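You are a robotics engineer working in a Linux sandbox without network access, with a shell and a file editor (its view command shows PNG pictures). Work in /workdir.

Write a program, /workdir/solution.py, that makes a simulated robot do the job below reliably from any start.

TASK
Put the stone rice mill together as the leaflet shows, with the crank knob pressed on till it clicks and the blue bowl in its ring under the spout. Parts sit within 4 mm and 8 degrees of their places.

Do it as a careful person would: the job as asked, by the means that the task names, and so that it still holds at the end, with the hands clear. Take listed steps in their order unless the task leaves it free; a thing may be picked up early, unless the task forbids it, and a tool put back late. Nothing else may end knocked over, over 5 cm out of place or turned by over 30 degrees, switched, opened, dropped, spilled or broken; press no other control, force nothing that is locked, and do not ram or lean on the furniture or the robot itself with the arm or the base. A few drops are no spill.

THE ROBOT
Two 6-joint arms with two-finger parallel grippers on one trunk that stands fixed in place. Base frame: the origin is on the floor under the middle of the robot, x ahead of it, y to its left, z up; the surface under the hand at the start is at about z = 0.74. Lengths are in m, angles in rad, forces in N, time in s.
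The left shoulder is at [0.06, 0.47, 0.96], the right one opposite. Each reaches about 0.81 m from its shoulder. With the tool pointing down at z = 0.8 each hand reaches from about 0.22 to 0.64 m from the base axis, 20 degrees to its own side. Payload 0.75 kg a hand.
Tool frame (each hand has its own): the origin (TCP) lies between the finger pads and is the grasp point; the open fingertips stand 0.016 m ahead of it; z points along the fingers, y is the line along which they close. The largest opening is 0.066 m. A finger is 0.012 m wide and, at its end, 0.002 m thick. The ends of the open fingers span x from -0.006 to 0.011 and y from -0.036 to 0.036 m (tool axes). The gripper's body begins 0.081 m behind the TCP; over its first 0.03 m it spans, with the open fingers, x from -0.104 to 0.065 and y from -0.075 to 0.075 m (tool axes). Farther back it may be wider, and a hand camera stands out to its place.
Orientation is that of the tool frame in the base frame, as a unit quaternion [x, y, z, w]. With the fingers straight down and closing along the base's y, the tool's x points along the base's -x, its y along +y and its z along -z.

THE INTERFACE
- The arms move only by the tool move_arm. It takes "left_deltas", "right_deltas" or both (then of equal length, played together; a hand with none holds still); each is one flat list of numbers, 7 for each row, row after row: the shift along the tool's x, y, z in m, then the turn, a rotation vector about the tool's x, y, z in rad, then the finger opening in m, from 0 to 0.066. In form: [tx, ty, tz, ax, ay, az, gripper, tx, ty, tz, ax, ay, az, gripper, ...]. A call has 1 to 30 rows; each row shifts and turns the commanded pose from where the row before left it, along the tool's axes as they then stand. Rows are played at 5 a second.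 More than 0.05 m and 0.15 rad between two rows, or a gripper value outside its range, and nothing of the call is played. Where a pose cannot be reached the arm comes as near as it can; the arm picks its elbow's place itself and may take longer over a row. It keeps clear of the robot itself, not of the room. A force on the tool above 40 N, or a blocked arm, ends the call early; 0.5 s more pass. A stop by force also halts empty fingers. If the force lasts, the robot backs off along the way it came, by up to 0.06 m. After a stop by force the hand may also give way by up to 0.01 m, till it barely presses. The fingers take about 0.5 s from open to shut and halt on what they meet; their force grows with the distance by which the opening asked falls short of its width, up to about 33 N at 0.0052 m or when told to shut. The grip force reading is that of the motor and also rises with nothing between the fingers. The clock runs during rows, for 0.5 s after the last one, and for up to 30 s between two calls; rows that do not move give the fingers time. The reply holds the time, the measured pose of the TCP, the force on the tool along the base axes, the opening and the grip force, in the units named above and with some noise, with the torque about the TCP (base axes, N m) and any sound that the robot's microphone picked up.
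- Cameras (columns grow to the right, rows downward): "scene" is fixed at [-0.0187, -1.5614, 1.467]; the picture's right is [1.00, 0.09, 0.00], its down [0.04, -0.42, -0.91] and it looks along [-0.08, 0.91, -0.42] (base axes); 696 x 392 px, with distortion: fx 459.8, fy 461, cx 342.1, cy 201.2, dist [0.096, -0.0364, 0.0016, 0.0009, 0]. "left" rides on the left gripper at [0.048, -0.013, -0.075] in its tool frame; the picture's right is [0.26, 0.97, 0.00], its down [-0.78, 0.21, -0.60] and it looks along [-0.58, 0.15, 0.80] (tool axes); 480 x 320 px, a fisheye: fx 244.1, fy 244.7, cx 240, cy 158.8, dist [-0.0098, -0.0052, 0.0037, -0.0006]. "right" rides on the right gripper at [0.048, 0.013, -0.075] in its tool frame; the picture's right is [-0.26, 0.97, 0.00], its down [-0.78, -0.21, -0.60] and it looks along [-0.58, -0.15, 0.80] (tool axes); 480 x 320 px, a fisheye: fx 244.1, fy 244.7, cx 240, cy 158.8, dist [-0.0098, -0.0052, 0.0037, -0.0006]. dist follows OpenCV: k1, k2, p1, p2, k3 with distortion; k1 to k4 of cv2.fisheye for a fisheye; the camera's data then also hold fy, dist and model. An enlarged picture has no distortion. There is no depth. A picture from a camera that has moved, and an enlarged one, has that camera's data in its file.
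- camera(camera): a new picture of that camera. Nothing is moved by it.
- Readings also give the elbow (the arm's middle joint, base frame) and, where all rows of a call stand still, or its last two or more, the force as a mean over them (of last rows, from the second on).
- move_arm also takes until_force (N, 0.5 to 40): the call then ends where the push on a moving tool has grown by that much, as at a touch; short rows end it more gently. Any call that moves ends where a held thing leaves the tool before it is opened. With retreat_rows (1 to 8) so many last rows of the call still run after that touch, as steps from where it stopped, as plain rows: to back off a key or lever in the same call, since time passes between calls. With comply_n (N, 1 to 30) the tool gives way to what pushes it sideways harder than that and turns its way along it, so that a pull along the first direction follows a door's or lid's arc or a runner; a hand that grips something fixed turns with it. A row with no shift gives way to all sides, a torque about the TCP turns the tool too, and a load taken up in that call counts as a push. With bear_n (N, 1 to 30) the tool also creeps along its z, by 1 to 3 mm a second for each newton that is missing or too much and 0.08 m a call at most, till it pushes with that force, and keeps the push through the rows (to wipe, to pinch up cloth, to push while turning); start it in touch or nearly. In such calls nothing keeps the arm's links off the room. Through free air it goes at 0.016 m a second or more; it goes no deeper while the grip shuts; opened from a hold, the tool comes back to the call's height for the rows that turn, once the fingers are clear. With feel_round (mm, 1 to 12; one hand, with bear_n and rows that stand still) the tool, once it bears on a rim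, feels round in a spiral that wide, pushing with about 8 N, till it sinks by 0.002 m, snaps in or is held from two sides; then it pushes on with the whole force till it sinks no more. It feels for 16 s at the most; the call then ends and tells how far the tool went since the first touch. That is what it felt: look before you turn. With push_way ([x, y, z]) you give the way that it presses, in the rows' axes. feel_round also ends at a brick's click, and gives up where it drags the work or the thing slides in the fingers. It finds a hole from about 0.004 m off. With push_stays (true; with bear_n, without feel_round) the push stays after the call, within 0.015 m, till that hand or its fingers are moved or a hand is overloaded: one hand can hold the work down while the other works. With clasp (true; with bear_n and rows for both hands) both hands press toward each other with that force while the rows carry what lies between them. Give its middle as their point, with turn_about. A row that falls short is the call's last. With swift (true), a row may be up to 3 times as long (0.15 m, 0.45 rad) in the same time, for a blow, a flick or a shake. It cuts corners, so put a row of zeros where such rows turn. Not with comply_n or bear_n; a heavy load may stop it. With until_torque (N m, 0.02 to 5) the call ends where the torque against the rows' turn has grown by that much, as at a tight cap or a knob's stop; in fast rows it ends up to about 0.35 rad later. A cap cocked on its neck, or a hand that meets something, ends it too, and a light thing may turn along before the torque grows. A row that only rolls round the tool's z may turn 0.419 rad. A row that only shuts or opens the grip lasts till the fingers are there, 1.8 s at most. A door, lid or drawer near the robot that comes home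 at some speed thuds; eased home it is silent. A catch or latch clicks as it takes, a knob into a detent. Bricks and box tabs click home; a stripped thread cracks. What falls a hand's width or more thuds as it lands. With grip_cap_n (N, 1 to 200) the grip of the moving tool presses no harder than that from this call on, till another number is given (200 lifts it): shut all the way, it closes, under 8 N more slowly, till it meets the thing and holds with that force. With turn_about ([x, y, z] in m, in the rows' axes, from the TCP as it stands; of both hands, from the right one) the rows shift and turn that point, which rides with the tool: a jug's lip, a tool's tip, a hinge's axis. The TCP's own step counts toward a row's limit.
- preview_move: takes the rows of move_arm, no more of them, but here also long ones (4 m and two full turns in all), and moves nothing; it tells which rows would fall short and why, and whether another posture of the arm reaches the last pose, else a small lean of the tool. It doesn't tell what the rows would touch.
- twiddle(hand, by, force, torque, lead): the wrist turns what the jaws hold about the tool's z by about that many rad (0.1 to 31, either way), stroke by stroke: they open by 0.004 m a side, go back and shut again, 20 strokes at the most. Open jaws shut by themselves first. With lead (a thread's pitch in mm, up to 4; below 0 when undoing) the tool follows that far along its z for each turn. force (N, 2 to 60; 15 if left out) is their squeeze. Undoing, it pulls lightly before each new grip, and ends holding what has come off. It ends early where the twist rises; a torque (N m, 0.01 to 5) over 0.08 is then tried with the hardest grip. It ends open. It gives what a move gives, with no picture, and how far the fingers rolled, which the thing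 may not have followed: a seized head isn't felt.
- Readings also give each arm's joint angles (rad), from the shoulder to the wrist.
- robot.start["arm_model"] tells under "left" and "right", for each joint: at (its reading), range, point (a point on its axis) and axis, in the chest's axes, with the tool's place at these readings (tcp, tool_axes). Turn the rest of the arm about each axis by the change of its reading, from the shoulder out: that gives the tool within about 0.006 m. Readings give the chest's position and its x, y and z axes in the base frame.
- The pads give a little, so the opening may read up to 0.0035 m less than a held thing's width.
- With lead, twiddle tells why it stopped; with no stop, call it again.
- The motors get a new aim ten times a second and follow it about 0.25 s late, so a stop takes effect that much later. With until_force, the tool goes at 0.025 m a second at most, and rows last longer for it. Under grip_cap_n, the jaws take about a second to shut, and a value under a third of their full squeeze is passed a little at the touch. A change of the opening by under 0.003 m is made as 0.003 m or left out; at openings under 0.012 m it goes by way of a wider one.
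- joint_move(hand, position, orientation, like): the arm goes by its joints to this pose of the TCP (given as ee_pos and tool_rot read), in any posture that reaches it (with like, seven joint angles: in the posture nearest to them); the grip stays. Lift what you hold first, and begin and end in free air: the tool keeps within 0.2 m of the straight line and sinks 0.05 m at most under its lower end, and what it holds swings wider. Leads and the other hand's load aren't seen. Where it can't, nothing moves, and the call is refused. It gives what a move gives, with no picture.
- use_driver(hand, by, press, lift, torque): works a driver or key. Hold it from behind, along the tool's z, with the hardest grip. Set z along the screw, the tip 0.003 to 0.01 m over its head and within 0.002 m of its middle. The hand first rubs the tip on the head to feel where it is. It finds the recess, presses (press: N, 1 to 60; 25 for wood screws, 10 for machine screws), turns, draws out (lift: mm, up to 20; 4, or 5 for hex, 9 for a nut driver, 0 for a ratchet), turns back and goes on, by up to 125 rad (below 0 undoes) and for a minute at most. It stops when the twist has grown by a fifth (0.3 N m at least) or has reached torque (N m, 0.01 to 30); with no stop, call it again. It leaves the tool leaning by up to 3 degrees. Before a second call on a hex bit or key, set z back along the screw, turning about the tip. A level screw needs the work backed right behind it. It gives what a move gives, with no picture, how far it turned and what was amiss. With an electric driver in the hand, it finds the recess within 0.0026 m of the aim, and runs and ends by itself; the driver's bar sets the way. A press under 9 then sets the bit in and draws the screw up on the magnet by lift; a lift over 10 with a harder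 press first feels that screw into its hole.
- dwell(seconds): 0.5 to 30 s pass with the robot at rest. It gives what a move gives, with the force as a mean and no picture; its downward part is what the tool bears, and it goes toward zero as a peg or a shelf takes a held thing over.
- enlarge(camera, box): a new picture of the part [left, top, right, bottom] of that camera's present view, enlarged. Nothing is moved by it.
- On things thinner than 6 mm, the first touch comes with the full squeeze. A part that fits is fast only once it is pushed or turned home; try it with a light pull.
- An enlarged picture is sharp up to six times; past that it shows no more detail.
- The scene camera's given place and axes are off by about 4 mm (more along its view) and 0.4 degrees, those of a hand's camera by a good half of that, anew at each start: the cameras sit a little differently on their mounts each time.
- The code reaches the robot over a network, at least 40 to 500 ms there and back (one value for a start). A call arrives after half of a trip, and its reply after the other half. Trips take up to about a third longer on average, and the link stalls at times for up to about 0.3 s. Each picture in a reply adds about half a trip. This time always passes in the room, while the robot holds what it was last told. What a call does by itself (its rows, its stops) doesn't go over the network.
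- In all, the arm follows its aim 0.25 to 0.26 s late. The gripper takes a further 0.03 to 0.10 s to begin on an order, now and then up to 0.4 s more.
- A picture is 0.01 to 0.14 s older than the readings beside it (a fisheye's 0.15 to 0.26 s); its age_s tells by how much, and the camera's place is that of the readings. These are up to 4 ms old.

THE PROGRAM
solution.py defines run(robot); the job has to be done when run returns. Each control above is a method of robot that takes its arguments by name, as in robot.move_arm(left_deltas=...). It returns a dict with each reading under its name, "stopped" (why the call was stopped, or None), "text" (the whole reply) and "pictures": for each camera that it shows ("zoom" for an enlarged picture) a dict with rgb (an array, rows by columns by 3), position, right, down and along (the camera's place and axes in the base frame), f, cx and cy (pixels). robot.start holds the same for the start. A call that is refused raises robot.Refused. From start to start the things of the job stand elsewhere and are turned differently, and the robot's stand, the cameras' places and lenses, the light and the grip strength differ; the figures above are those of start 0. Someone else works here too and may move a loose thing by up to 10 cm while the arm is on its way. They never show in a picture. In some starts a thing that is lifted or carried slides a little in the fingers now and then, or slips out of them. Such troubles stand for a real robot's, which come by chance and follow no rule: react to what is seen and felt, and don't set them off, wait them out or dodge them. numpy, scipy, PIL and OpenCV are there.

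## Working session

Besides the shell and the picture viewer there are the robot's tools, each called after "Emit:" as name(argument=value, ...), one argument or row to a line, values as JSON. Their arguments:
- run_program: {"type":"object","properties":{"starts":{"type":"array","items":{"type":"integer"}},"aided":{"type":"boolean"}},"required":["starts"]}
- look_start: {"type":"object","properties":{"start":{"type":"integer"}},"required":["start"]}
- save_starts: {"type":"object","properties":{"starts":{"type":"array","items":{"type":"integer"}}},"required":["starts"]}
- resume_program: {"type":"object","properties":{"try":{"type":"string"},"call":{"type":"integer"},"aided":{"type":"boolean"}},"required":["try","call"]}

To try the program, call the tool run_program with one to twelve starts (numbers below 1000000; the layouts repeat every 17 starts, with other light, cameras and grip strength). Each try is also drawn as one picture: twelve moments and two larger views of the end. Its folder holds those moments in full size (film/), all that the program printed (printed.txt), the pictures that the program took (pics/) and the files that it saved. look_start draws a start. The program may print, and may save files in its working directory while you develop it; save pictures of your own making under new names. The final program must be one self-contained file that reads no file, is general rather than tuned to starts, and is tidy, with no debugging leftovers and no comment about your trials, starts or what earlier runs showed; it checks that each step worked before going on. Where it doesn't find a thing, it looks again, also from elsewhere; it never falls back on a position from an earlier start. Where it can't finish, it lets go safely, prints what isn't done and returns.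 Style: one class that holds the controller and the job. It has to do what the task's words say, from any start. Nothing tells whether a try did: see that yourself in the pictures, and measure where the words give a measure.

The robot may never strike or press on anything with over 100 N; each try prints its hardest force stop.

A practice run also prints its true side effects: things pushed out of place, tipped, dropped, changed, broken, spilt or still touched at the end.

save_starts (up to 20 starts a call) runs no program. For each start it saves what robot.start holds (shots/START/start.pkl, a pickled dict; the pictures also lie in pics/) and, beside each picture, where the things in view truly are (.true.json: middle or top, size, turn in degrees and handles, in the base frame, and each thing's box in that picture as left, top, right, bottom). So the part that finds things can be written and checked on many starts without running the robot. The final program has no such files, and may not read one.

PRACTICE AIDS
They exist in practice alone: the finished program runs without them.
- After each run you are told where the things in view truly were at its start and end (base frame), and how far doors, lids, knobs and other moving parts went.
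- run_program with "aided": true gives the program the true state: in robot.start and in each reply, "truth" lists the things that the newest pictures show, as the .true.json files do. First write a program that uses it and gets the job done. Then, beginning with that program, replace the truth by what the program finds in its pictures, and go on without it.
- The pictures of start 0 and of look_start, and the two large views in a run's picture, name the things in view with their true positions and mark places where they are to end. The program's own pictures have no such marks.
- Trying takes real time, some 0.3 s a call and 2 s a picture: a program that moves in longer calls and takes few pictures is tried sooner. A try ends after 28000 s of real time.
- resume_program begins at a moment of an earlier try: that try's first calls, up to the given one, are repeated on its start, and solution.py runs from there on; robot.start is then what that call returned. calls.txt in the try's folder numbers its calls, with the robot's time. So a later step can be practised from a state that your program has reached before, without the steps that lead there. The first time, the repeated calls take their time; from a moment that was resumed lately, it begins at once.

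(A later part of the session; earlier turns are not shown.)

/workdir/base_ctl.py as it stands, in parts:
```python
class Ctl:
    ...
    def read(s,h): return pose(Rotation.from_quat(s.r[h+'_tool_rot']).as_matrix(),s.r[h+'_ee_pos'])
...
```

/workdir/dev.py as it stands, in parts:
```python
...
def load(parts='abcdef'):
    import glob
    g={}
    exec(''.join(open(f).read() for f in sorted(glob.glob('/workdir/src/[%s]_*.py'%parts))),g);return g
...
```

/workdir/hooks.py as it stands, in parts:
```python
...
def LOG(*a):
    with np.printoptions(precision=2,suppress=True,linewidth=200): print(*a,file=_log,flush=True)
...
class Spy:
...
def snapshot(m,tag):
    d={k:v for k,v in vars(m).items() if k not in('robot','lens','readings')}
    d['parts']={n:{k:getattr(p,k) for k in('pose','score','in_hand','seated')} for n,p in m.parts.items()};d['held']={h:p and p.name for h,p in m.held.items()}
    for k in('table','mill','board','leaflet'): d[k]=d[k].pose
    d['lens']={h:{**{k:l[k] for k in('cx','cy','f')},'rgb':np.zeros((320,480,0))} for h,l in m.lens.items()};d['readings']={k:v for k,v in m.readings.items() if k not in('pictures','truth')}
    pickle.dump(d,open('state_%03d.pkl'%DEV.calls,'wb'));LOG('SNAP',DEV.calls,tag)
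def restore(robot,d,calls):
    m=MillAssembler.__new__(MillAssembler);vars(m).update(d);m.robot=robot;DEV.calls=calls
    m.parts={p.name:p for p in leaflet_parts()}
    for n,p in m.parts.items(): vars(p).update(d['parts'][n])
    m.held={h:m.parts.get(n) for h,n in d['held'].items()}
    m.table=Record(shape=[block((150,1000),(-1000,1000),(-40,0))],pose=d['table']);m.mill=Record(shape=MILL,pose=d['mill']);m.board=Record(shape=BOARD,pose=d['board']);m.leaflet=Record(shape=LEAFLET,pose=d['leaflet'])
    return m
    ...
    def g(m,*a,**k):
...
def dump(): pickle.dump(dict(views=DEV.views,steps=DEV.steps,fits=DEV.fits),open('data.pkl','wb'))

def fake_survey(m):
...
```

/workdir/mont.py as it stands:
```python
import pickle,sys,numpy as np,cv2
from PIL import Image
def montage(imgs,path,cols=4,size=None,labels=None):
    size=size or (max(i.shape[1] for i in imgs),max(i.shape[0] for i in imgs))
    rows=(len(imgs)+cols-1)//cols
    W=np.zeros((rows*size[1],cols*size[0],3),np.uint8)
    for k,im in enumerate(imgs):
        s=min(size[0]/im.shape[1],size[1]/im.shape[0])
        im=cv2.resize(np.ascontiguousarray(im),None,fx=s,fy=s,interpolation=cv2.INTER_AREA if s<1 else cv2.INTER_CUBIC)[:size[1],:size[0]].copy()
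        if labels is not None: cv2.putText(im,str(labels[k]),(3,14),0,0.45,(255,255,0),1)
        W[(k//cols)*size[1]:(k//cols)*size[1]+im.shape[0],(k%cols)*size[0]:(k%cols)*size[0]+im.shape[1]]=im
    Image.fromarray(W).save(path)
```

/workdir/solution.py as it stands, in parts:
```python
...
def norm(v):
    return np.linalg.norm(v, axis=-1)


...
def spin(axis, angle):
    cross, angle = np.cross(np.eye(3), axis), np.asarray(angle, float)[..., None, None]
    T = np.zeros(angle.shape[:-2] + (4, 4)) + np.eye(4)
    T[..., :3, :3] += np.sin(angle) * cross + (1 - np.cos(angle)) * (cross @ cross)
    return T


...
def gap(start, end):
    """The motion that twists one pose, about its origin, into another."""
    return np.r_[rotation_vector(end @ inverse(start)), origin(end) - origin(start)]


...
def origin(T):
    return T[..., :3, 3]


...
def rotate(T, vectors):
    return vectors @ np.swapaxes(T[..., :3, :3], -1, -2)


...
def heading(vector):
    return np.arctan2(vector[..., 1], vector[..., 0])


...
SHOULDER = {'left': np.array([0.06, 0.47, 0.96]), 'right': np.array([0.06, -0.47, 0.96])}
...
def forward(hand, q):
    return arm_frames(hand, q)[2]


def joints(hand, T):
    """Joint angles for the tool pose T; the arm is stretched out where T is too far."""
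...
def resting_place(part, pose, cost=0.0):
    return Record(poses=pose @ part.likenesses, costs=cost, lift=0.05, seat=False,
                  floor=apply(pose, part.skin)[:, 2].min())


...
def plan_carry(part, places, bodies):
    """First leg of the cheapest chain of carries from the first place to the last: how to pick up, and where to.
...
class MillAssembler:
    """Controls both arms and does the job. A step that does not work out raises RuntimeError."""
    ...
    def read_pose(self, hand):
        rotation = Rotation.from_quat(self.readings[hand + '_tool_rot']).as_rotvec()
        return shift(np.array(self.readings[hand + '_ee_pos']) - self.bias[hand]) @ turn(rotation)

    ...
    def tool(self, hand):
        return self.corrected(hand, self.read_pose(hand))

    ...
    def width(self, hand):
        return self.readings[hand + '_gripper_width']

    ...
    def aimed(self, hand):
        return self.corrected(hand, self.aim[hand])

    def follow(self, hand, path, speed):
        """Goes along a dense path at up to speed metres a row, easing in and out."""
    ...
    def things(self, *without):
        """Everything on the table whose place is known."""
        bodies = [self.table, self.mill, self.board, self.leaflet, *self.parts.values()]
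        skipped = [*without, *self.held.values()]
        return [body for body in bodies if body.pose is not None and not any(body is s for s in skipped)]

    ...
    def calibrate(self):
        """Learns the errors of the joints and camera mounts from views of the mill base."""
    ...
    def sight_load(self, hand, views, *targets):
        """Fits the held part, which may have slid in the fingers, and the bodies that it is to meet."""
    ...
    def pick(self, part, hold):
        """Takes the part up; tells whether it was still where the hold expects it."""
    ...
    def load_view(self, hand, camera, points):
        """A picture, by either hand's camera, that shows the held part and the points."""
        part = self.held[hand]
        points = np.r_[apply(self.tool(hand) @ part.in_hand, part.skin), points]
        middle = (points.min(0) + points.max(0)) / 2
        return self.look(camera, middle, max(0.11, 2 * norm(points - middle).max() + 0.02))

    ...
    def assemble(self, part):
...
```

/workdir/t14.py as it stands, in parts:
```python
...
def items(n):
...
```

```bash
cd /workdir && tail -8 runs/015_start3/calls.txt | cut -c1-300; ls runs/015_start3 runs/015_start3/film; grep -A22 'refresh#8' runs/015_start12/log.txt | cut -c1-150; python3 - <<'E'
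import pickle
for s,c in((12,161),(3,165),(6,205)):
    d=pickle.load(open('/workdir/runs/015_start%d/state_%d.pkl'%(s,c),'rb'));print(d['readings']['text'][:900],'\n',list(d['readings']) if s==6 else '')
E
```

```text
158 274.1 s move_arm
159 275.1 s move_arm
160 276.1 s move_arm
161 277.1 s move_arm
162 278.1 s move_arm
163 279.2 s move_arm
164 281.4 s move_arm
165 284.0 s move_arm
runs/015_start3:
calls.txt
data.pkl
film
film.png
log.txt
pics
printed.txt
solution.py
state_038.pkl
state_096.pkl
state_147.pkl
state_165.pkl

runs/015_start3/film:
00_0s.png
01_17s.png
02_38s.png
03_51s.png
04_78s.png
05_103s.png
06_124s.png
07_153s.png
08_182s.png
09_207s.png
10_245s.png
11_284s.png
  refresh#8 stone 1.00 [566.2 220.2 771.2] t0 y-34 cpu 0.7
    s151 err [  1.5  -0.6 -28.7] [-0.  -1.1  0.3] aim [ 4.1 -0.7  7. ] F [-10.  -0.   3.]
    s152 err [ -2.4  -0.5 -22.7] [ 0.  -0.1  0.2] aim [ 1.2 -1.1  3.9] F [-1.  0.  4.]
    s153 err [ -1.5  -0.6 -13.5] [-0.1 -0.   0.1] aim [ 0.5 -1.5  4.3] F [1. 0. 4.]
    s154 err [-1.   0.  -9.7] [-0.1 -0.   0.1] aim [-0.1 -1.3  3.9] F [3. 0. 4.]
    s155 err [ 0.3 -0.1 -6. ] [-0.1 -0.2  0.1] aim [ 0.5 -1.5  5.3] F [4. 1. 3.]
    s156 err [ 0.1  0.7 -4.2] [0.2 0.1 0.1] aim [ 0.5 -0.7  5.5] F [ 3. -1.  4.]
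    s157 err [ 0.1  0.7 -4. ] [0.2 0.1 0.1] aim [ 0.6 -0.2  4.2] F [ 0. -0.  4.]
    s158 err [1.6 0.9 0.6] [ 0.1 -0.3 -0. ] aim [2.1 0.5 7.3] F [-11.   1.   2.]
  approached c158 [1.8 0.1 0.6]
  fingers 159 0.0 -> 25.8  33N
 set_down 160 5
  STOP stopped in row 6 (left hand): the force on the tool passed its limit at 40 N (the readings are from after the stop); the commanded pose is now 
  RAISE travel the left arm was stopped: stopped in row 6 (left hand): the force on the tool passed its limit at 40 N (the readings are from after the
Traceback (most recent call last):
  File "solution.py", line 1472, in run
    for p in m.parts.values(): m.assemble(p)
                               ~~~~~~~~~~^^^
  File "solution.py", line 1374, in assemble
    (self.insert if leg.place.seat else self.set_down)(hand, hold)
    ~~~~~~~~~~~~~~~~~~~~~~~~~~~~~~~~~~~~~~~~~~~~~~~~~~^^^^^^^^^^^^
  File "solution.py", line 1416, in g
    try: r=f(m,*a,**k)
time: 257.6
left_ee_pos: [0.4918, 0.257, 0.8111]
left_tool_rot: [0.275, 0.96, 0.019, -0.048]
left_ft_force: [-16.7, 9.0, 0.1]
left_moment: [0.02, -0.52, 0.13]
left_gripper_width: 0.0258
left_finger_force: 33.1
left_joint angles: [0.466, 0.695, 0.0, 1.37, -0.023, 1.18, -0.082]
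left_elbow: [0.272, 0.3628, 1.1517]
right_ee_pos: [0.3044, -0.4157, 1.0822]
right_tool_rot: [-0.062, 0.998, 0.021, -0.015]
right_ft_force: [-1.1, -0.5, -1.9]
right_moment: [0.12, -0.17, -0.02]
right_gripper_width: 0.0499
right_finger_force: 0.2
right_joint angles: [0.182, -0.34, 0.0, 1.848, 0.045, 1.66, 0.059]
right_elbow: [0.0169, -0.478, 1.2631]
left joints allow a turn about the tool's z of: [2.967, -3.142]
chest position: [-0.0002, -0.0002, 0.96]
chest axes: [[1.0, 0.0, 0.0001], [0.0, 1.0, 0.0], [-0.0001, 0.0, 1.0]]
stops so far: 1, the hardest at 40 N
stopped in row 6 (left hand): the force on the tool passed i 
 
time: 284.0
left_ee_pos: [0.4626, 0.1886, 0.8472]
left_tool_rot: [0.063, 0.99, 0.029, -0.124]
left_ft_force: [-0.6, 0.2, -8.6]
left_moment: [-0.03, 0.04, 0.02]
left_gripper_width: 0.0258
left_finger_force: 33.2
left_joint angles: [0.581, 0.78, 0.0, 1.098, 0.072, 1.508, 0.44]
left_elbow: [0.272, 0.3309, 1.1309]
right_ee_pos: [0.3026, -0.4179, 1.0809]
right_tool_rot: [-0.099, 0.995, 0.016, -0.022]
right_ft_force: [-1.4, -0.6, -1.8]
right_moment: [-0.07, -0.12, -0.03]
right_gripper_width: 0.0494
right_finger_force: 0.0
right_joint angles: [0.182, -0.339, 0.0, 1.85, 0.037, 1.67, -0.014]
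right_elbow: [0.0172, -0.4779, 1.2628]
left joints allow a turn about the tool's z of: [3.491, -2.618]
chest position: [0.0003, 0.0002, 0.9601]
chest axes: [[1.0, 0.0, -0.0002], [0.0, 1.0, -0.0001], [0.0002, 0.0001, 1.0]]
stops so far: 1, the hardest at 40 N
stopped in row 6 (left hand): the force on the tool 
 
time: 278.2
left_ee_pos: [0.5381, 0.3906, 0.8435]
left_tool_rot: [-0.613, 0.744, 0.234, 0.126]
left_ft_force: [0.1, -1.2, -8.5]
left_moment: [0.31, -0.06, -0.04]
left_gripper_width: 0.0258
left_finger_force: 27.7
left_joint angles: [0.346, 0.778, 0.0, 1.192, -0.456, 1.48, 1.838]
left_elbow: [0.298, 0.3839, 1.1321]
right_ee_pos: [0.3099, -0.4227, 1.0792]
right_tool_rot: [-0.132, 0.991, -0.014, -0.01]
right_ft_force: [1.3, 0.1, 1.5]
right_moment: [0.01, 0.09, 0.02]
right_gripper_width: 0.0499
right_finger_force: 0.0
right_joint angles: [0.209, -0.33, 0.0, 1.847, -0.028, 1.648, -0.058]
right_elbow: [0.0201, -0.478, 1.2632]
left joints allow a turn about the tool's z of: [4.887, -1.222]
chest position: [0.0001, 0.0001, 0.96]
chest axes: [[1.0, 0.0, -0.0003], [0.0, 1.0, -0.0002], [0.0003, 0.0002, 1.0]]
stops so far: 1, the hardest at 40 N
stopped in row 6 (left hand): the force on the tool pa 
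 ['stopped', 'text', 'time', 'left_ee_pos', 'left_tool_rot', 'left_ft_force', 'left_moment', 'left_gripper_width', 'left_finger_force', 'left_joint angles', 'left_elbow', 'right_ee_pos', 'right_tool_rot', 'right_ft_force', 'right_moment', 'right_gripper_width', 'right_finger_force', 'right_joint angles', 'right_elbow', 'chest position', 'chest axes', 'arm_model', "right joints allow a turn about the tool's z of", "left joints allow a turn about the tool's z of", 'left_mean force', 'right_mean force', 'stops so far', 'stopped in row 6 (left hand)']
```

View /workdir/runs/015_start3/film.png

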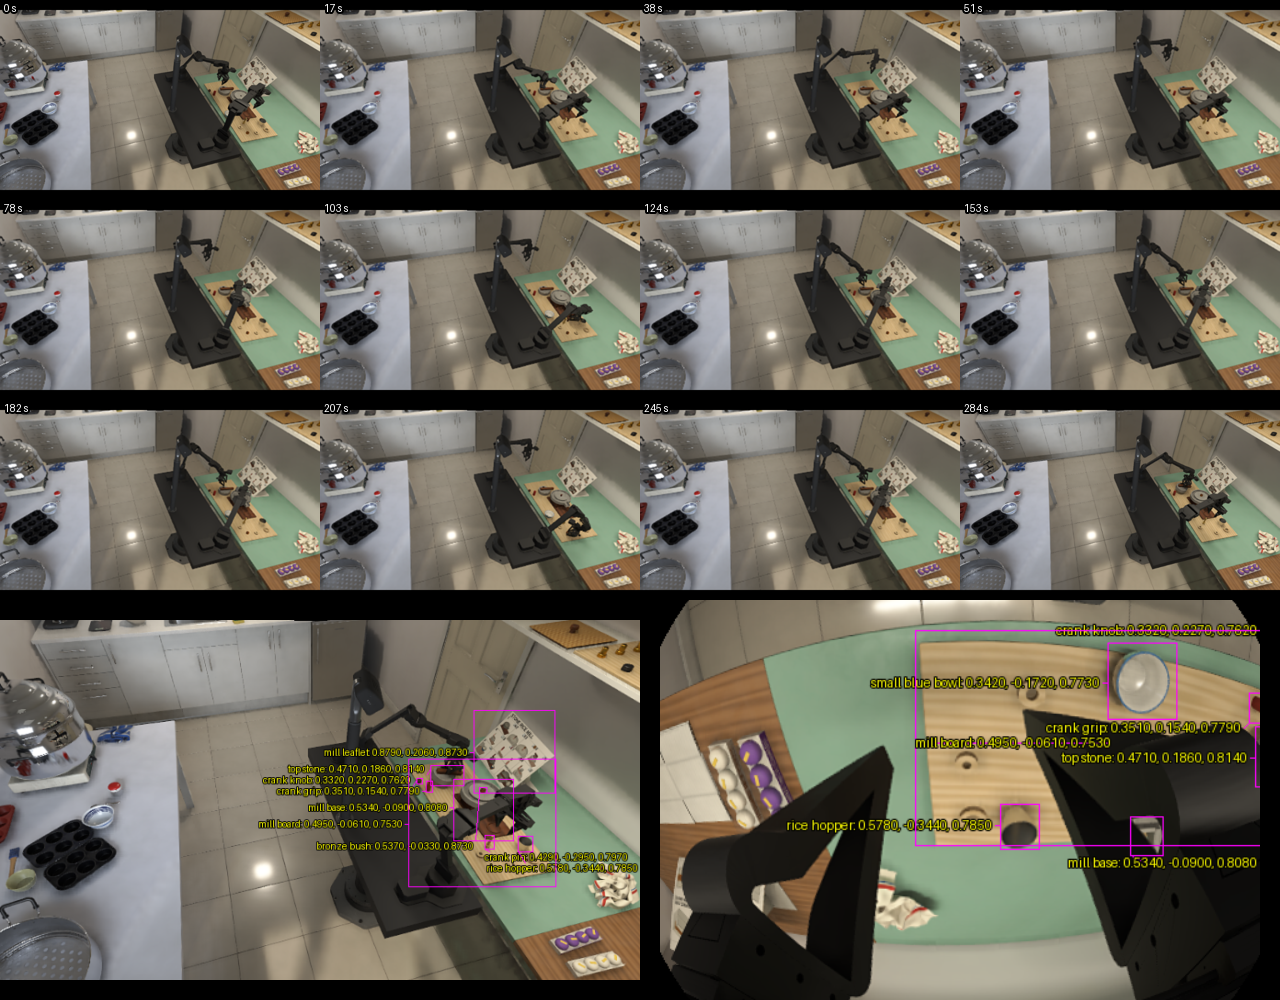

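```bash
cd /workdir && cat > exp7.py <<'E'
def run(robot):
    path,calls=open('/workdir/resume.txt').read().split();d=pickle.load(open('/workdir/runs/%s/state_%03d.pkl'%(path,int(calls)),'rb'))
    m=restore(Spy(robot),d,int(calls));m.readings=dict(robot.start)
    _play=MillAssembler.play
    def play(m,h,poses):
        if m.held[h] is not m.parts['stone'] or len(poses)<3: return _play(m,h,poses)
        for i in range(0,len(poses),2):
            _play(m,h,poses[i:i+2]);R=spin(Z,-heading(origin(m.tool(h))-SHOULDER[h]));g=gap(m.tool(h),m.aimed(h))
            LOG('  p',origin(m.tool(h))*1e3,'aim',(rotate(R,g[3:])*1e3).round(1),'F',rotate(R,np.array(m.readings[h+'_ft_force'])).round(0),joints(h,m.tool(h))[1:3])
    MillAssembler.play=play
    try:
        m.assemble(m.parts['stone'])
    except Exception: LOG(traceback.format_exc()[-300:])
    snapshot(m,'end');dump()
E
cat src/*.py hooks.py exp7.py > solution.py; echo "015_start12 146" > resume.txt
```

```text
(no output)
```

Emit:
resume_program(
  try="015_start12",
  call=146,
)

```text
start 12: the program ran to its end; ended at 262 s after 20 calls; force stops 1, the hardest at 40 N; side effects: mill runner is still touched; picture: runs/016_start12/film.png
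truly, at the start (base frame, m): mill base middle [0.544, -0.107, 0.808], turned -90.0 degrees; pivot peg middle [0.521, -0.371, 0.775], turned 101.0 degrees; bronze bush middle [0.394, -0.113, 0.761], turned 50.0 degrees; top stone middle [0.579, 0.213, 0.782], turned -34.0 degrees; crank pin middle [0.327, -0.363, 0.797], turned 124.0 degrees; crank grip middle [0.424, 0.116, 0.779], turned 86.0 degrees; rice hopper middle [0.677, -0.343, 0.785], turned 106.0 degrees; small blue bowl middle [0.353, -0.25, 0.773], turned 126.0 degrees; crank knob middle [0.437, 0.241, 0.762], turned 150.0 degrees; mill board middle [0.504, -0.079, 0.753], turned -90.0 degrees
truly, at the end (base frame, m): mill base middle [0.544, -0.107, 0.808], turned -90.0 degrees; bronze bush middle [0.544, -0.049, 0.873], turned 91.0 degrees; top stone middle [0.505, 0.248, 0.782], turned -33.0 degrees; crank pin middle [0.327, -0.363, 0.797], turned 124.0 degrees; crank grip middle [0.424, 0.116, 0.779], turned 86.0 degrees; rice hopper middle [0.677, -0.343, 0.785], turned 106.0 degrees; small blue bowl middle [0.353, -0.25, 0.773], turned 126.0 degrees; crank knob middle [0.412, 0.244, 0.762], turned 173.0 degrees; mill board middle [0.504, -0.079, 0.753], turned -90.0 degrees; mill leaflet middle [0.852, 0.14, 0.873], turned -92.0 degrees
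```

```bash
cd /workdir && grep -v '^    s' runs/016_start12/log.txt | cut -c1-150; python3 - <<'E'
import pickle,glob
d=pickle.load(open(sorted(glob.glob('/workdir/runs/016_start12/state*'))[-1],'rb'));print(d['readings']['text'][760:1800])
E
```

```text
SNAP 146 stone
PLAN stone left cost 5.5 5 [0.37 0.02 0.75] t=235 cpu 1.0
  refresh#0 stone 1.00 [566.5 220.  770.9] t0 y-34 cpu 0.7
  approached c159 [1.5 0.6 0.2]
  fingers 160 0.0 -> 25.8  33N
  p [566.14 219.5  811.68] aim [ 5.4 -0.5 19.6] F [-7. -0. -7.] [0.87 1.03]
  p [558.8  222.67 813.73] aim [13.4 -0.  38.3] F [ -6.   0. -17.] [0.87 1.02]
  p [558.19 222.91 818.79] aim [14.   0.  45.6] F [  6.   0. -20.] [0.87 1.  ]
  p [558.39 222.81 819.19] aim [13.8  0.  45.2] F [  7.  -1. -21.] [0.87 1.  ]
 set_down 164 5
  p [544.19 229.56 811.74] aim [ 6.7  0.3 27. ] F [ 26.   0. -11.] [0.85 1.07]
  STOP stopped in row 2 (left hand): the force on the tool passed its limit at 40 N (the readings are from after the stop); the commanded pose is now 
  RAISE travel the left arm was stopped: stopped in row 2 (left hand): the force on the tool passed its limit at 40 N (the readings are from after the
line 947, in play
    raise RuntimeError(f"the {hand} arm was stopped: {self.readings['stopped']}")
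RuntimeError: the left arm was stopped: stopped in row 2 (left hand): the force on the tool passed its limit at 40 N (the readings are from after the 

SNAP 166 end
0001], [-0.0001, 1.0, 0.0], [-0.0001, 0.0, 1.0]]
stops so far: 1, the hardest at 40 N
stopped in row 2 (left hand): the force on the tool passed its limit at 40 N (the readings are from after the stop); the commanded pose is now the measured one
```

```bash
cd /workdir && cat > exp8.py <<'E'
def run(robot):
    m=MillAssembler(Spy(robot));R=[]
    try:
        m.calibrate();fake_survey(m);p=m.parts['stone'];leg=plan_carry(p,[resting_place(p,p.pose),resting_place(p,p.pose)],m.things(p));h=leg.hold.hand
        MillAssembler.rise=lambda *a:None
        assert m.pick(p,leg.hold)
        def go(q,tag,speed=.012):
            a=joints(h,m.aimed(h));n=int(abs(q-a).max()/.02)+2
            try: m.follow(h,forward(h,np.linspace(a,q,n)[1:]),speed)
            except RuntimeError as e: LOG(e)
            r=m.readings;R.append(dict(tag=tag,aim=joints(h,m.aim[h]),q=joints(h,m.read_pose(h)),T=m.read_pose(h),F=np.r_[r[h+'_ft_force'],r[h+'_moment']],h=h))
            LOG(tag,'%.0f'%r['time'],origin(m.tool(h))*1e3,R[-1]['q'],((R[-1]['q']-R[-1]['aim'])*1e3).round(),R[-1]['F'])
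        q=joints(h,m.aimed(h))
        for d in([0,-.1,-.03,0,.13,0],[0,-.15,0,0,.15,0],[0,-.15,0,0,.15,0]): q=q+d;go(q,'lift')
        q0=q
        for d in([0,.12,0,0,-.12,0],[0,0,.1,0,-.1,0],[0,-.3,.3,0,0,0],[0,-.1,.1,0,0,0],[0,.2,-.3,0,.1,0],[0,0,0,0,-.5,0],[0,0,0,.4,0,0],[0,0,0,-.8,0,0],[0,0,0,.4,0,0],[0,.1,-.1,0,0,0],[0,-.1,0,0,0,0],[0,0,0,0,.5,0]): q=q+d;go(q,'move')
        for i in range(3):
            m.readings.update(robot.dwell(seconds=30));go(q,'dwell');v=m.load_view(h,h,np.zeros((0,3)));m.sight_load(h,[v])
    except Exception: LOG(traceback.format_exc()[-600:])
    pickle.dump(R,open('rec.pkl','wb'));dump()
E
cat src/*.py hooks.py exp8.py > solution.py
```

```text
(no output)
```

Emit:
run_program(
  starts=[3,6],
)

```text
start 3: the program ran to its end; ended at 238 s after 75 calls; force stops 18, the hardest at 40 N; side effects: mill runner is still touched; picture: runs/017_start3/film.png
truly, at the start (base frame, m): mill base middle [0.534, -0.09, 0.808], turned -92.0 degrees; pivot peg middle [0.491, -0.275, 0.775], turned -26.0 degrees; bronze bush middle [0.401, -0.402, 0.761], turned -110.0 degrees; top stone middle [0.499, 0.164, 0.782], turned -11.0 degrees; crank pin middle [0.429, -0.295, 0.797], turned -77.0 degrees; crank grip middle [0.351, 0.154, 0.779], turned 26.0 degrees; rice hopper middle [0.578, -0.344, 0.785], turned -124.0 degrees; small blue bowl middle [0.342, -0.172, 0.773], turned -121.0 degrees; crank knob middle [0.332, 0.227, 0.762], turned -29.0 degrees; mill board middle [0.495, -0.061, 0.753], turned -92.0 degrees
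truly, at the end (base frame, m): mill base middle [0.534, -0.09, 0.808], turned -92.0 degrees; pivot peg middle [0.491, -0.275, 0.775], turned -27.0 degrees; bronze bush middle [0.401, -0.402, 0.761], turned -110.0 degrees; top stone middle [0.443, 0.197, 0.785], turned -13.0 degrees; crank pin middle [0.429, -0.295, 0.797], turned -78.0 degrees; crank grip middle [0.352, 0.153, 0.779], turned 25.0 degrees; rice hopper middle [0.579, -0.344, 0.785], turned -124.0 degrees; small blue bowl middle [0.343, -0.173, 0.773], turned -121.0 degrees; crank knob middle [0.332, 0.227, 0.762], turned -29.0 degrees; mill board middle [0.495, -0.061, 0.753], turned -92.0 degrees; mill leaflet middle [0.879, 0.206, 0.873], turned -98.0 degrees

start 6: the program ran to its end; ended at 234 s after 76 calls; force stops 7, the hardest at 40 N; side effects: none; picture: runs/017_start6/film.png
truly, at the start (base frame, m): mill base middle [0.533, 0.054, 0.808], turned -89.0 degrees; pivot peg middle [0.349, 0.104, 0.775], turned 2.0 degrees; bronze bush middle [0.543, -0.186, 0.761], turned 163.0 degrees; top stone middle [0.562, 0.378, 0.782], turned -98.0 degrees; crank pin middle [0.417, -0.325, 0.797], turned -3.0 degrees; crank grip middle [0.423, 0.376, 0.779], turned 95.0 degrees; rice hopper middle [0.692, -0.184, 0.773], turned 109.0 degrees; small blue bowl middle [0.337, 0.005, 0.773], turned -2.0 degrees; crank knob middle [0.429, 0.435, 0.762], turned -15.0 degrees; mill board middle [0.492, 0.08, 0.753], turned -89.0 degrees
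truly, at the end (base frame, m): mill base middle [0.533, 0.054, 0.808], turned -89.0 degrees; pivot peg middle [0.35, 0.104, 0.775], turned 2.0 degrees; top stone middle [0.485, 0.389, 0.782], turned -98.0 degrees; crank pin middle [0.417, -0.325, 0.797], turned -3.0 degrees; crank grip middle [0.416, 0.374, 0.779], turned 96.0 degrees; rice hopper middle [0.692, -0.184, 0.773], turned 109.0 degrees; small blue bowl middle [0.337, 0.005, 0.773], turned -2.0 degrees; crank knob middle [0.416, 0.44, 0.762], turned -25.0 degrees; purple puto pack middle [0.496, -0.635, 0.762], turned 3.0 degrees; mill board middle [0.492, 0.08, 0.753], turned -89.0 degrees; mill leaflet middle [0.891, 0.335, 0.873], turned -100.0 degrees
```

```bash
cd /workdir && for s in 3 6; do grep -v '^    s' runs/017_start$s/log.txt | cut -c1-150 | sed 's/  */ /g' | grep -v '^the left' | sed 's/ (left hand).*//' | tail -n +3 | head -26; done
```

```text
 approached c50 [ 1.7 -1.4 0.7]
 fingers 51 0.0 -> 25.8 33N
 STOP stopped in row 8
lift 109 [474.68 179.69 815.98] [-0.58 0.77 1.21 -0.07 1.3 -0.45] [0. 0. 0. 0. 0. 0.] [-1. 2. -0.5 -0.06 0.05 0. ]
 STOP stopped in row 7
lift 111 [465.13 186.59 817.1 ] [-0.58 0.77 1.21 -0.07 1.36 -0.44] [0. 0. 0. 0. 0. 0.] [-3.8 2.5 -1.4 -0.2 -0.22 0.02]
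 STOP stopped in row 6
lift 113 [458.38 191.29 818.47] [-0.58 0.77 1.21 -0.07 1.4 -0.44] [0. 0. 0. 0. 0. 0.] [-0.4 0.4 -1.5 -0.1 0.02 0.02]
 STOP stopped in row 6
move 115 [455.93 193.22 818.76] [-0.58 0.77 1.21 -0.07 1.42 -0.44] [0. 0. 0. 0. 0. 0.] [-3.7 2.3 0.2 -0.07 -0.07 -0.03]
 STOP stopped in row 6
move 117 [452.84 194.8 815.82] [-0.58 0.76 1.23 -0.08 1.4 -0.44] [0. 0. 0. 0. 0. 0.] [-4.4 2. -2.5 -0.15 0.08 0.04]
 STOP stopped in row 6
move 119 [442.26 201.96 813.95] [-0.58 0.74 1.29 -0.08 1.39 -0.44] [0. 0. 0. 0. 0. 0.] [-6.4 4.6 -3.4 -0.07 0.31 0.01]
 STOP stopped in row 6
move 120 [430.45 210.19 813.47] [-0.58 0.71 1.35 -0.08 1.38 -0.44] [0. 0. 0. 0. 0. 0.] [-2.2 1.7 -3. -0.03 0.29 -0.05]
 STOP stopped in row 6
move 122 [428.97 211.29 814.88] [-0.58 0.71 1.35 -0.08 1.39 -0.44] [0. 0. 0. 0. 0. 0.] [-0.9 0.8 -1.3 -0.08 0.33 -0.08]
 STOP stopped in row 7
move 125 [442.25 201.4 814.5 ] [-0.58 0.7 1.36 -0.09 1.3 -0.43] [0. 0. 0. 0. 0. 0.] [-3.4 1.8 -3.7 -0.44 -0.22 0.08]
 STOP stopped in row 7
move 127 [454.22 202.02 814.67] [-0.59 0.68 1.38 -0.01 1.23 -0.41] [0. 0. 0. 0. 0. 0.] [ 1.8 -0.7 -4.6 -0.41 -0.32 0.09]
 STOP stopped in row 8
move 129 [448.57 180.74 814.63] [-0.59 0.68 1.38 -0.12 1.19 -0.42] [0. 0. 0. 0. 0. 0.] [-2.3 1.7 -4. 0.1 -0.15 0.02]
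 STOP stopped in row 6
move 131 [452.07 178.7 814.62] [-0.6 0.67 1.39 -0.11 1.16 -0.42] [0. 0. 0. 0. 0. 0.] [-2.6 1.9 -0.3 0.12 -0.1 0. ]
 approached c51 [ 1.6 -0.3 0.6]
 fingers 52 0.0 -> 25.8 27N
 STOP stopped in row 8
lift 103 [546.58 391.47 819.04] [-0.19 0.72 1.29 0.06 1.24 1.53] [0. 0. 0. 0. 0. 0.] [-1. 0.8 -2.6 -0.07 -0.11 0. ]
 STOP stopped in row 7
lift 105 [536.39 392.93 821.56] [-0.19 0.72 1.28 0.06 1.3 1.53] [0. 0. 0. 0. 0. 0.] [-1.8 -0.5 -0.6 0.04 -0.02 -0.02]
 STOP stopped in row 6
lift 107 [530.14 393.79 823.11] [-0.19 0.72 1.29 0.06 1.33 1.53] [0. 0. 0. 0. 0. 0.] [ 5.1 -0.4 2.6 -0.04 -0.13 0.03]
 STOP stopped in row 7
move 108 [526.21 394.15 824.7 ] [-0.19 0.72 1.29 0.06 1.35 1.53] [0. 0. 0. 0. 0. 0.] [ 4. -0.9 1.5 0.01 -0.12 0. ]
 STOP stopped in row 5
move 110 [523.69 394.42 822.7 ] [-0.19 0.71 1.3 0.06 1.34 1.53] [0. 0. 0. 0. 0. 0.] [-5.4 0.6 -3.7 -0.1 -0.2 0.02]
 STOP stopped in row 5
move 112 [507.33 396.87 819.65] [-0.19 0.69 1.37 0.07 1.33 1.52] [0. 0. 0. 0. 0. 0.] [-16.8 2.9 -3. -0.04 -0.48 0. ]
 STOP stopped in row 6
move 113 [495.54 398.82 820.53] [-0.19 0.66 1.42 0.06 1.32 1.52] [0. 0. 0. 0. 0. 0.] [-11.3 2.1 -1.5 -0.16 -0.18 -0.01]
 STOP stopped in row 5
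move 115 [500.42 397.75 860.12] [-0.19 0.57 1.42 0.06 1.35 1.53] [0. 0. 0. 0. 0. 0.] [-5.8 0.8 -0.1 -0.15 -0.24 0.01]
move 120 [ 577.01 387.17 1014.86] [-0.18 0.25 1.47 0.06 0.93 1.54] [ 0. 14. -1. 0. 2. 5.] [16. -4.3 2.3 0.12 0.18 0. ]
move 122 [ 587.08 445.98 1026.87] [-0.18 0.25 1.47 0.45 0.93 1.54] [ 0. 10. 3. -15. 3. 6.] [-0.8 0. -4.6 -0.14 -0.05 0. ]
move 127 [ 568.53 327.2 1028.36] [-0.18 0.25 1.47 -0.34 0.93 1.54] [ 3. 10. 2. -1. 4. 10.] [-0.4 -0.2 -2.8 0.13 -0.27 0.05]
move 130 [ 576.34 387.37 1016.53] [-0.18 0.25 1.47 0.05 0.93 1.54] [ 2. 9. 2. -7. 1. 8.] [ 2.2 -0.6 -1.7 -0.14 0.01 0.04]
move 132 [ 599.46 384.32 1007.19] [-0.18 0.33 1.38 0.05 0.93 1.54] [ 4. -10. 16. -7. -0. 9.] [-13.1 2.9 -3.3 -0.1 0.26 0.02]
move 134 [ 596.67 383.94 1049.84] [-0.18 0.26 1.37 0.05 0.93 1.54] [ 2. 20. 4. -8. 2. 11.] [ 6.9 -1.3 -3.1 -0.01 0.11 -0.02]
move 137 [ 505.88 398.46 1021.73] [-0.18 0.25 1.38 0.06 1.42 1.54] [ 1. 8. 7. -2. -12. 6.] [13.5 -2.5 -0.2 -0.09 -0.3 0.01]
dwell 169 [ 503.78 399.31 1024.62] [-0.18 0.24 1.38 0.06 1.42 1.54] [ 2. -2. 12. -2. -10. 6.] [ 3.2 -1.5 0.3 -0.03 -0.08 0. ]
```

```bash
cd /workdir && cat > exp8.py <<'E'
def jac(h,q):
    T=forward(h,q);return np.array([gap(T,forward(h,q+1e-5*e))/1e-5 for e in np.eye(6)])
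def run(robot):
    m=MillAssembler(Spy(robot));R=[]
    try:
        m.calibrate();fake_survey(m);p=m.parts['stone'];leg=plan_carry(p,[resting_place(p,p.pose),resting_place(p,p.pose)],m.things(p));h=leg.hold.hand
        MillAssembler.rise=lambda *a:None
        assert m.pick(p,leg.hold)
        def go(q,tag):
            a=joints(h,m.aimed(h));n=int(abs(q-a).max()/.015)+2
            try: m.play(h,forward(h,np.linspace(a,q,n)[1:]))
            except RuntimeError as e: LOG('STOP');raise
            r=m.readings;R.append(dict(tag=tag,aim=joints(h,m.aim[h]),q=joints(h,m.read_pose(h)),T=m.read_pose(h),F=np.r_[r[h+'_moment'],r[h+'_ft_force']],h=h));d=R[-1];d['tau']=jac(h,d['q'])@d['F']
            LOG(tag,'z%.0f'%(origin(m.tool(h))[2]*1e3),(d['q'][1:5]*1e3).round().astype(int),((d['q']-d['aim'])*1e3).round().astype(int)[1:5],'tau',d['tau'][1:5].round(1),'F%.0f'%norm(d['F'][3:]),'w%.1f'%(m.width(h)*1e3))
        q=joints(h,m.aimed(h));kp=np.array([43,265,227,10,37,10.])
        for i in range(9): q=q+jac(h,q)[:,5]*4/kp*[1,1,1,1,i<4,1];go(q,'lift')
        for i in range(6): q=q+[0,-.02,-.002,0,.022,0];go(q,'shou')
        for i in range(5): q=q+[0,.015,0,0,-.015,0];go(q,'sdwn')
        for i in range(5): q=q+[0,0,.015,0,-.015,0];go(q,'edwn')
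        for i in range(3): q=q+[0,0,0,0,-.15,0];go(q,'tilt')
        for i in(1,1,-1,-1): q=q+[0,0,0,.2*i,0,0];go(q,'roll')
        for i in range(3):
            m.readings.update(robot.dwell(seconds=30));go(q,'dwell');v=m.load_view(h,h,np.zeros((0,3)));m.sight_load(h,[v])
    except Exception: LOG(traceback.format_exc()[-300:])
    pickle.dump(R,open('rec.pkl','wb'));dump()
E
cat src/*.py hooks.py exp8.py > solution.py
```

```text
(no output)
```

Emit:
run_program(
  starts=[3,6],
)

```text
start 3: the program ran to its end; ended at 120 s after 63 calls; force stops 1, the hardest at 40 N; side effects: mill runner is still touched; mill runner does not stay where it was left; picture: runs/018_start3/film.png
truly, at the start (base frame, m): mill base middle [0.534, -0.09, 0.808], turned -92.0 degrees; pivot peg middle [0.491, -0.275, 0.775], turned -26.0 degrees; bronze bush middle [0.401, -0.402, 0.761], turned -110.0 degrees; top stone middle [0.499, 0.164, 0.782], turned -11.0 degrees; crank pin middle [0.429, -0.295, 0.797], turned -77.0 degrees; crank grip middle [0.351, 0.154, 0.779], turned 26.0 degrees; rice hopper middle [0.578, -0.344, 0.785], turned -124.0 degrees; small blue bowl middle [0.342, -0.172, 0.773], turned -121.0 degrees; crank knob middle [0.332, 0.227, 0.762], turned -29.0 degrees; mill board middle [0.495, -0.061, 0.753], turned -92.0 degrees
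truly, at the end (base frame, m): mill base middle [0.534, -0.09, 0.808], turned -92.0 degrees; pivot peg middle [0.491, -0.275, 0.775], turned -26.0 degrees; bronze bush middle [0.401, -0.402, 0.761], turned -110.0 degrees; top stone middle [0.504, 0.16, 0.787], turned -11.0 degrees; crank pin middle [0.429, -0.295, 0.797], turned -77.0 degrees; crank grip middle [0.351, 0.154, 0.779], turned 26.0 degrees; rice hopper middle [0.578, -0.344, 0.785], turned -124.0 degrees; small blue bowl middle [0.342, -0.172, 0.773], turned -121.0 degrees; crank knob middle [0.332, 0.227, 0.762], turned -29.0 degrees; mill board middle [0.495, -0.061, 0.753], turned -92.0 degrees; mill leaflet middle [0.879, 0.206, 0.873], turned -98.0 degrees

start 6: the program ran to its end; ended at 111 s after 64 calls; force stops 1, the hardest at 40 N; side effects: mill runner is still touched; mill runner does not stay where it was left; picture: runs/018_start6/film.png
truly, at the start (base frame, m): mill base middle [0.533, 0.054, 0.808], turned -89.0 degrees; pivot peg middle [0.349, 0.104, 0.775], turned 2.0 degrees; bronze bush middle [0.543, -0.186, 0.761], turned 163.0 degrees; top stone middle [0.562, 0.378, 0.782], turned -98.0 degrees; crank pin middle [0.417, -0.325, 0.797], turned -3.0 degrees; crank grip middle [0.423, 0.376, 0.779], turned 95.0 degrees; rice hopper middle [0.692, -0.184, 0.773], turned 109.0 degrees; small blue bowl middle [0.337, 0.005, 0.773], turned -2.0 degrees; crank knob middle [0.429, 0.435, 0.762], turned -15.0 degrees; mill board middle [0.492, 0.08, 0.753], turned -89.0 degrees
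truly, at the end (base frame, m): mill base middle [0.533, 0.054, 0.808], turned -89.0 degrees; pivot peg middle [0.35, 0.104, 0.775], turned 2.0 degrees; top stone middle [0.567, 0.376, 0.787], turned -98.0 degrees; crank pin middle [0.417, -0.325, 0.797], turned -3.0 degrees; crank grip middle [0.423, 0.376, 0.779], turned 95.0 degrees; rice hopper middle [0.692, -0.184, 0.773], turned 109.0 degrees; small blue bowl middle [0.337, 0.005, 0.773], turned -2.0 degrees; crank knob middle [0.429, 0.435, 0.762], turned -15.0 degrees; mill leaflet middle [0.891, 0.335, 0.873], turned -100.0 degrees; mill board middle [0.492, 0.08, 0.753], turned -89.0 degrees; brown batter cup middle [0.686, 0.505, 0.437], turned -90.0 degrees; purple puto pack middle [0.496, -0.635, 0.762], turned 3.0 degrees; brown batter cup middle [0.764, 0.505, 0.437], turned -90.0 degrees
```

```bash
cd /workdir && for s in 3 6; do grep -v '^    s' runs/018_start$s/log.txt | cut -c1-150 | sed 's/  */ /g' | tail -n +4 ; done
```

```text
 fingers 53 0.0 -> 25.8 33N
lift z811 [ 774 1212 -75 1193] [12 21 -1 1] tau [ 3.4 4.7 -0.2 2.4] F12 w25.8
lift z811 [ 775 1211 -75 1193] [21 25 0 2] tau [ 2.8 1.6 -0.1 0.4] F5 w25.8
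lift z811 [ 775 1209 -77 1193] [30 29 -2 2] tau [6.1 3.4 0.2 0.3] F11 w25.8
lift z811 [ 774 1211 -75 1186] [37 35 -1 -4] tau [ 5.9 2.6 0.1 -0.1] F11 w25.8
lift z813 [ 775 1203 -76 1186] [46 33 -1 -4] tau [8.3 5.1 0.1 0.7] F15 w25.8
lift z817 [ 774 1190 -74 1190] [52 25 0 0] tau [ 8.8 4.6 -0.1 0.1] F16 w25.8
lift z818 [ 775 1183 -75 1193] [62 24 0 3] tau [ 8.9 4. 0.1 -0.5] F18 w25.8
lift z820 [ 773 1180 -75 1191] [68 26 -1 1] tau [10.7 4.7 0.2 -0.7] F21 w25.8
lift z822 [ 774 1172 -77 1192] [77 24 -2 2] tau [10.9 3.6 0.1 -1.8] F25 w25.8
 STOP stopped in row 2 (left hand): the force on the tool passed its limit at 40 N (the readings are from after the stop); the commanded pose is now 
STOP
line 947, in play
 raise RuntimeError(f"the {hand} arm was stopped: {self.readings['stopped']}")
RuntimeError: the left arm was stopped: stopped in row 2 (left hand): the force on the tool passed its limit at 40 N (the readings are from after the 

 fingers 53 0.0 -> 25.8 27N
lift z811 [ 727 1301 62 1126] [15 10 1 9] tau [2.1 3.6 0.1 2.1] F9 w25.8
lift z811 [ 727 1301 62 1126] [22 15 1 9] tau [4.6 5.9 0.2 2.5] F16 w25.8
lift z812 [ 727 1299 59 1122] [30 19 -1 6] tau [ 6.1 5.2 -0.1 1.7] F12 w26.0
lift z813 [ 726 1297 60 1119] [37 21 0 5] tau [ 8.7 8.1 -0. 2.6] F20 w25.8
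lift z814 [ 728 1289 60 1123] [47 19 0 8] tau [ 9.3 7.4 -0.4 1.8] F19 w25.8
lift z815 [ 727 1288 64 1122] [54 23 3 7] tau [ 9.5 6.1 -0. 0.8] F18 w25.8
lift z816 [ 726 1285 60 1115] [61 26 0 0] tau [ 8.7 1.9 -0.1 -2. ] F23 w25.8
lift z818 [ 725 1281 61 1112] [68 27 1 -3] tau [11.2 5.3 -0.2 -0.6] F23 w25.8
lift z820 [ 726 1271 60 1117] [77 22 0 2] tau [ 9.9 1.4 0. -2.8] F28 w25.8
shou z822 [ 724 1267 59 1138] [95 20 -1 1] tau [12.4 2.6 -0.1 -3.3] F32 w25.8
 STOP stopped in row 2 (left hand): the force on the tool passed its limit at 40 N (the readings are from after the stop); the commanded pose is now 
STOP
line 947, in play
 raise RuntimeError(f"the {hand} arm was stopped: {self.readings['stopped']}")
RuntimeError: the left arm was stopped: stopped in row 2 (left hand): the force on the tool passed its limit at 40 N (the readings are from after the 
```

```bash
cd /workdir && cat > t20.py <<'E'
from dev import *
G=load('a');globals().update(G)
def jac(h,q):
    T=forward(h,q);return np.array([gap(T,forward(h,q+1e-5*e))/1e-5 for e in np.eye(6)])
for run in sys.argv[1:]:
  for d in pickle.load(open('runs/%s/rec.pkl'%run,'rb')):
    F=d['F'];F=np.r_[F[3:],F[:3]] if run<'018' else F
    if not abs(d['q']-d['aim']).max()>1e-4: continue
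    R=spin(Z,-d['q'][0]);J=jac(d['h'],d['q'])
    print(d['tag'],((d['q']-d['aim'])*1e3).round().astype(int)[1:5],'F',rotate(R,F[3:]).round(0),'M',rotate(R,F[:3]).round(2),'tauF',(J[1:3,3:]@F[3:]).round(1),'tauM',(J[4,:3]@F[:3]).round(2))
E
python3 t20.py 018_start3 018_start6 017_start6; grep -n -i -E 'payload|effort|torque|kp|stiff' start0/pics/000_left.json | head; python3 - <<'E'
import pickle
d=pickle.load(open('/workdir/shots/0/start.pkl','rb'));print(d['arm_model']['left'][1] if isinstance(d['arm_model']['left'],list) else {k:(v if k!='joints' else v[1]) for k,v in d['arm_model']['left'].items()})
E
```

```text
lift [12 21 -1  1] F [-12.   0.  -3.] M [-0.3   0.15  0.02] tauF [3.3 4.5] tauM 0.16
lift [21 25  0  2] F [ 1. -1. -5.] M [-0.01  0.49 -0.01] tauF [2.3 1.1] tauM 0.49
lift [30 29 -2  2] F [ -1.   1. -11.] M [-0.11  0.23  0.05] tauF [5.9 3.2] tauM 0.22
lift [37 35 -1 -4] F [  2.  -1. -11.] M [0.07 0.46 0.02] tauF [5.4 2.2] tauM 0.46
lift [46 33 -1 -4] F [ -3.   0. -15.] M [-0.15  0.26  0.02] tauF [8.1 4.8] tauM 0.26
lift [52 25  0  0] F [  0.  -1. -16.] M [-0.12  0.18  0.04] tauF [8.6 4.5] tauM 0.18
lift [62 24  0  3] F [  3.   0. -17.] M [-0.13  0.14  0.05] tauF [8.7 3.9] tauM 0.14
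lift [68 26 -1  1] F [  4.  -0. -21.] M [-0.07  0.1   0.  ] tauF [10.6  4.6] tauM 0.1
lift [77 24 -2  2] F [  9.  -0. -23.] M [-0.12  0.09  0.02] tauF [10.8  3.5] tauM 0.09
lift [15 10  1  9] F [-9.  1. -1.] M [0.04 0.21 0.  ] tauF [1.9 3.3] tauM 0.21
lift [22 15  1  9] F [-14.   0.  -6.] M [ 0.25 -0.36 -0.07] tauF [5.  6.3] tauM -0.36
lift [30 19 -1  6] F [-7.  0. -9.] M [0.   0.31 0.06] tauF [5.8 4.9] tauM 0.31
lift [37 21  0  5] F [-15.   1. -13.] M [ 0.03 -0.32 -0.05] tauF [9.  8.5] tauM -0.32
lift [47 19  0  8] F [-10.  -1. -16.] M [ 0.1  -0.3  -0.04] tauF [9.6 7.7] tauM -0.3
lift [54 23  3  7] F [ -4.   1. -17.] M [-0.04 -0.04 -0.04] tauF [9.5 6.1] tauM -0.04
lift [61 26  0  0] F [ 11.   0. -20.] M [-0.03  0.26  0.01] tauF [8.5 1.6] tauM 0.26
lift [68 27  1 -3] F [  2.  -0. -23.] M [ 0.08 -0.21 -0.05] tauF [11.4  5.5] tauM -0.21
lift [77 22  0  2] F [ 16.   0. -23.] M [ 0.16  0.27 -0.03] tauF [9.6 1.1] tauM 0.28
shou [95 20 -1  1] F [ 15.  -0. -28.] M [ 0.18 -0.3  -0.11] tauF [12.7  2.9] tauM -0.3
move [14 -1  0  2] F [17. -1.  2.] M [0.09 0.2  0.  ] tauF [-0.3 -4.5] tauM 0.2
move [ 10   3 -15   3] F [-1. -0. -5.] M [-0.13 -0.07  0.  ] tauF [2.4 2. ] tauM -0.08
move [10  2 -1  4] F [-0. -0. -3.] M [ 0.18 -0.24  0.05] tauF [1.4 1.2] tauM -0.25
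move [ 9  2 -7  1] F [ 2. -0. -2.] M [-0.14 -0.02  0.04] tauF [1.  0.2] tauM -0.01
move [-10  16  -7   0] F [-13.   1.  -3.] M [-0.14  0.24  0.02] tauF [1.2 4.2] tauM 0.24
move [20  4 -8  2] F [ 7. -0. -3.] M [-0.03  0.11 -0.02] tauF [ 2.3 -0. ] tauM 0.11
move [  8   7  -2 -12] F [14. -0. -0.] M [-0.03 -0.31  0.01] tauF [ 0.9 -2.9] tauM -0.31
dwell [ -2  12  -2 -10] F [ 3. -1.  0.] M [-0.02 -0.08  0.  ] tauF [ 0.1 -0.8] tauM -0.08
dwell [ -7  14  -3 -11] F [ 2.  1. -0.] M [ 0.02 -0.02  0.06] tauF [ 0.3 -0.3] tauM -0.01
dwell [-7 12 -3 -9] F [ 0.  1. -0.] M [ 0.02 -0.01  0.01] tauF [ 0.1 -0.1] tauM -0.01
{'at': [1.10881, 0.62273, 0.0, 0.7107, 0.0, 1.82596, 1.10322], 'range': [[-3.05433, 3.05433], [-1.81514, 1.22173], [0.0, 0.0], [0.03491, 3.10669], [-3.05433, 3.05433], [-1.8326, 2.19911], [-3.05433, 3.05433]], 'point': [[0.06, 0.47, -0.0481], [0.06, 0.47, 0.0], [0.06, 0.47, 0.0], [0.1596, 0.2701, 0.2089], [0.2462, 0.096, 0.256], [0.2895, 0.009, 0.2795], [0.2887, 0.0107, 0.1747]], 'axis': [[0.0, 0.0, -1.0], [0.8951, 0.4458, 0.0], [0.0, 0.0, 0.0], [0.8951, 0.4458, 0.0], [-0.4333, 0.8701, -0.235], [0.8951, 0.4458, 0.0], [0.008, -0.0161, 0.9998]], 'slides': [False, False, False, False, False, False, False], 'tcp': [0.288, 0.0123, 0.0797], 'tool_axes': [[-1.0, 0.0048, 0.0073], [0.0049, 0.9999, 0.0161], [-0.0072, 0.0161, -0.9998]]}
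```

```bash
cd /workdir && python3 - <<'E'
s=open('exp8.py').read()
i=s.index("        for i in range(6): q=q+[0,-.02");j=s.index("    except Exception")
s=s[:i]+'''        def dw(t): m.readings.update(robot.dwell(seconds=t));LOG(' mean',m.readings[h+'_ft_force'],m.readings[h+'_moment']);go(q,'dwell')
        for i in range(4): dw(20)
        for i in range(3): q=q+[0,0,-.06,0,.06,0];go(q,'ext')
        dw(30);dw(30)
        for i in range(3): q=q+[0,.015,0,0,-.015,0];go(q,'sdwn')
        dw(30);dw(30)
        m.sight_load(h,[m.load_view(h,h,np.zeros((0,3)))])
'''+s[j:]
s=s.replace("'tau',d['tau'][1:5].round(1),'F%.0f'%norm(d['F'][3:])","'F',rotate(spin(Z,-d['q'][0]),d['F'][3:]).round(0)").replace("go(q,'lift')","go(q,'lift' if i>6 else 'XX')")
open('exp8.py','w').write(s)
E
cat src/*.py hooks.py exp8.py > solution.py
```

```text
(no output)
```

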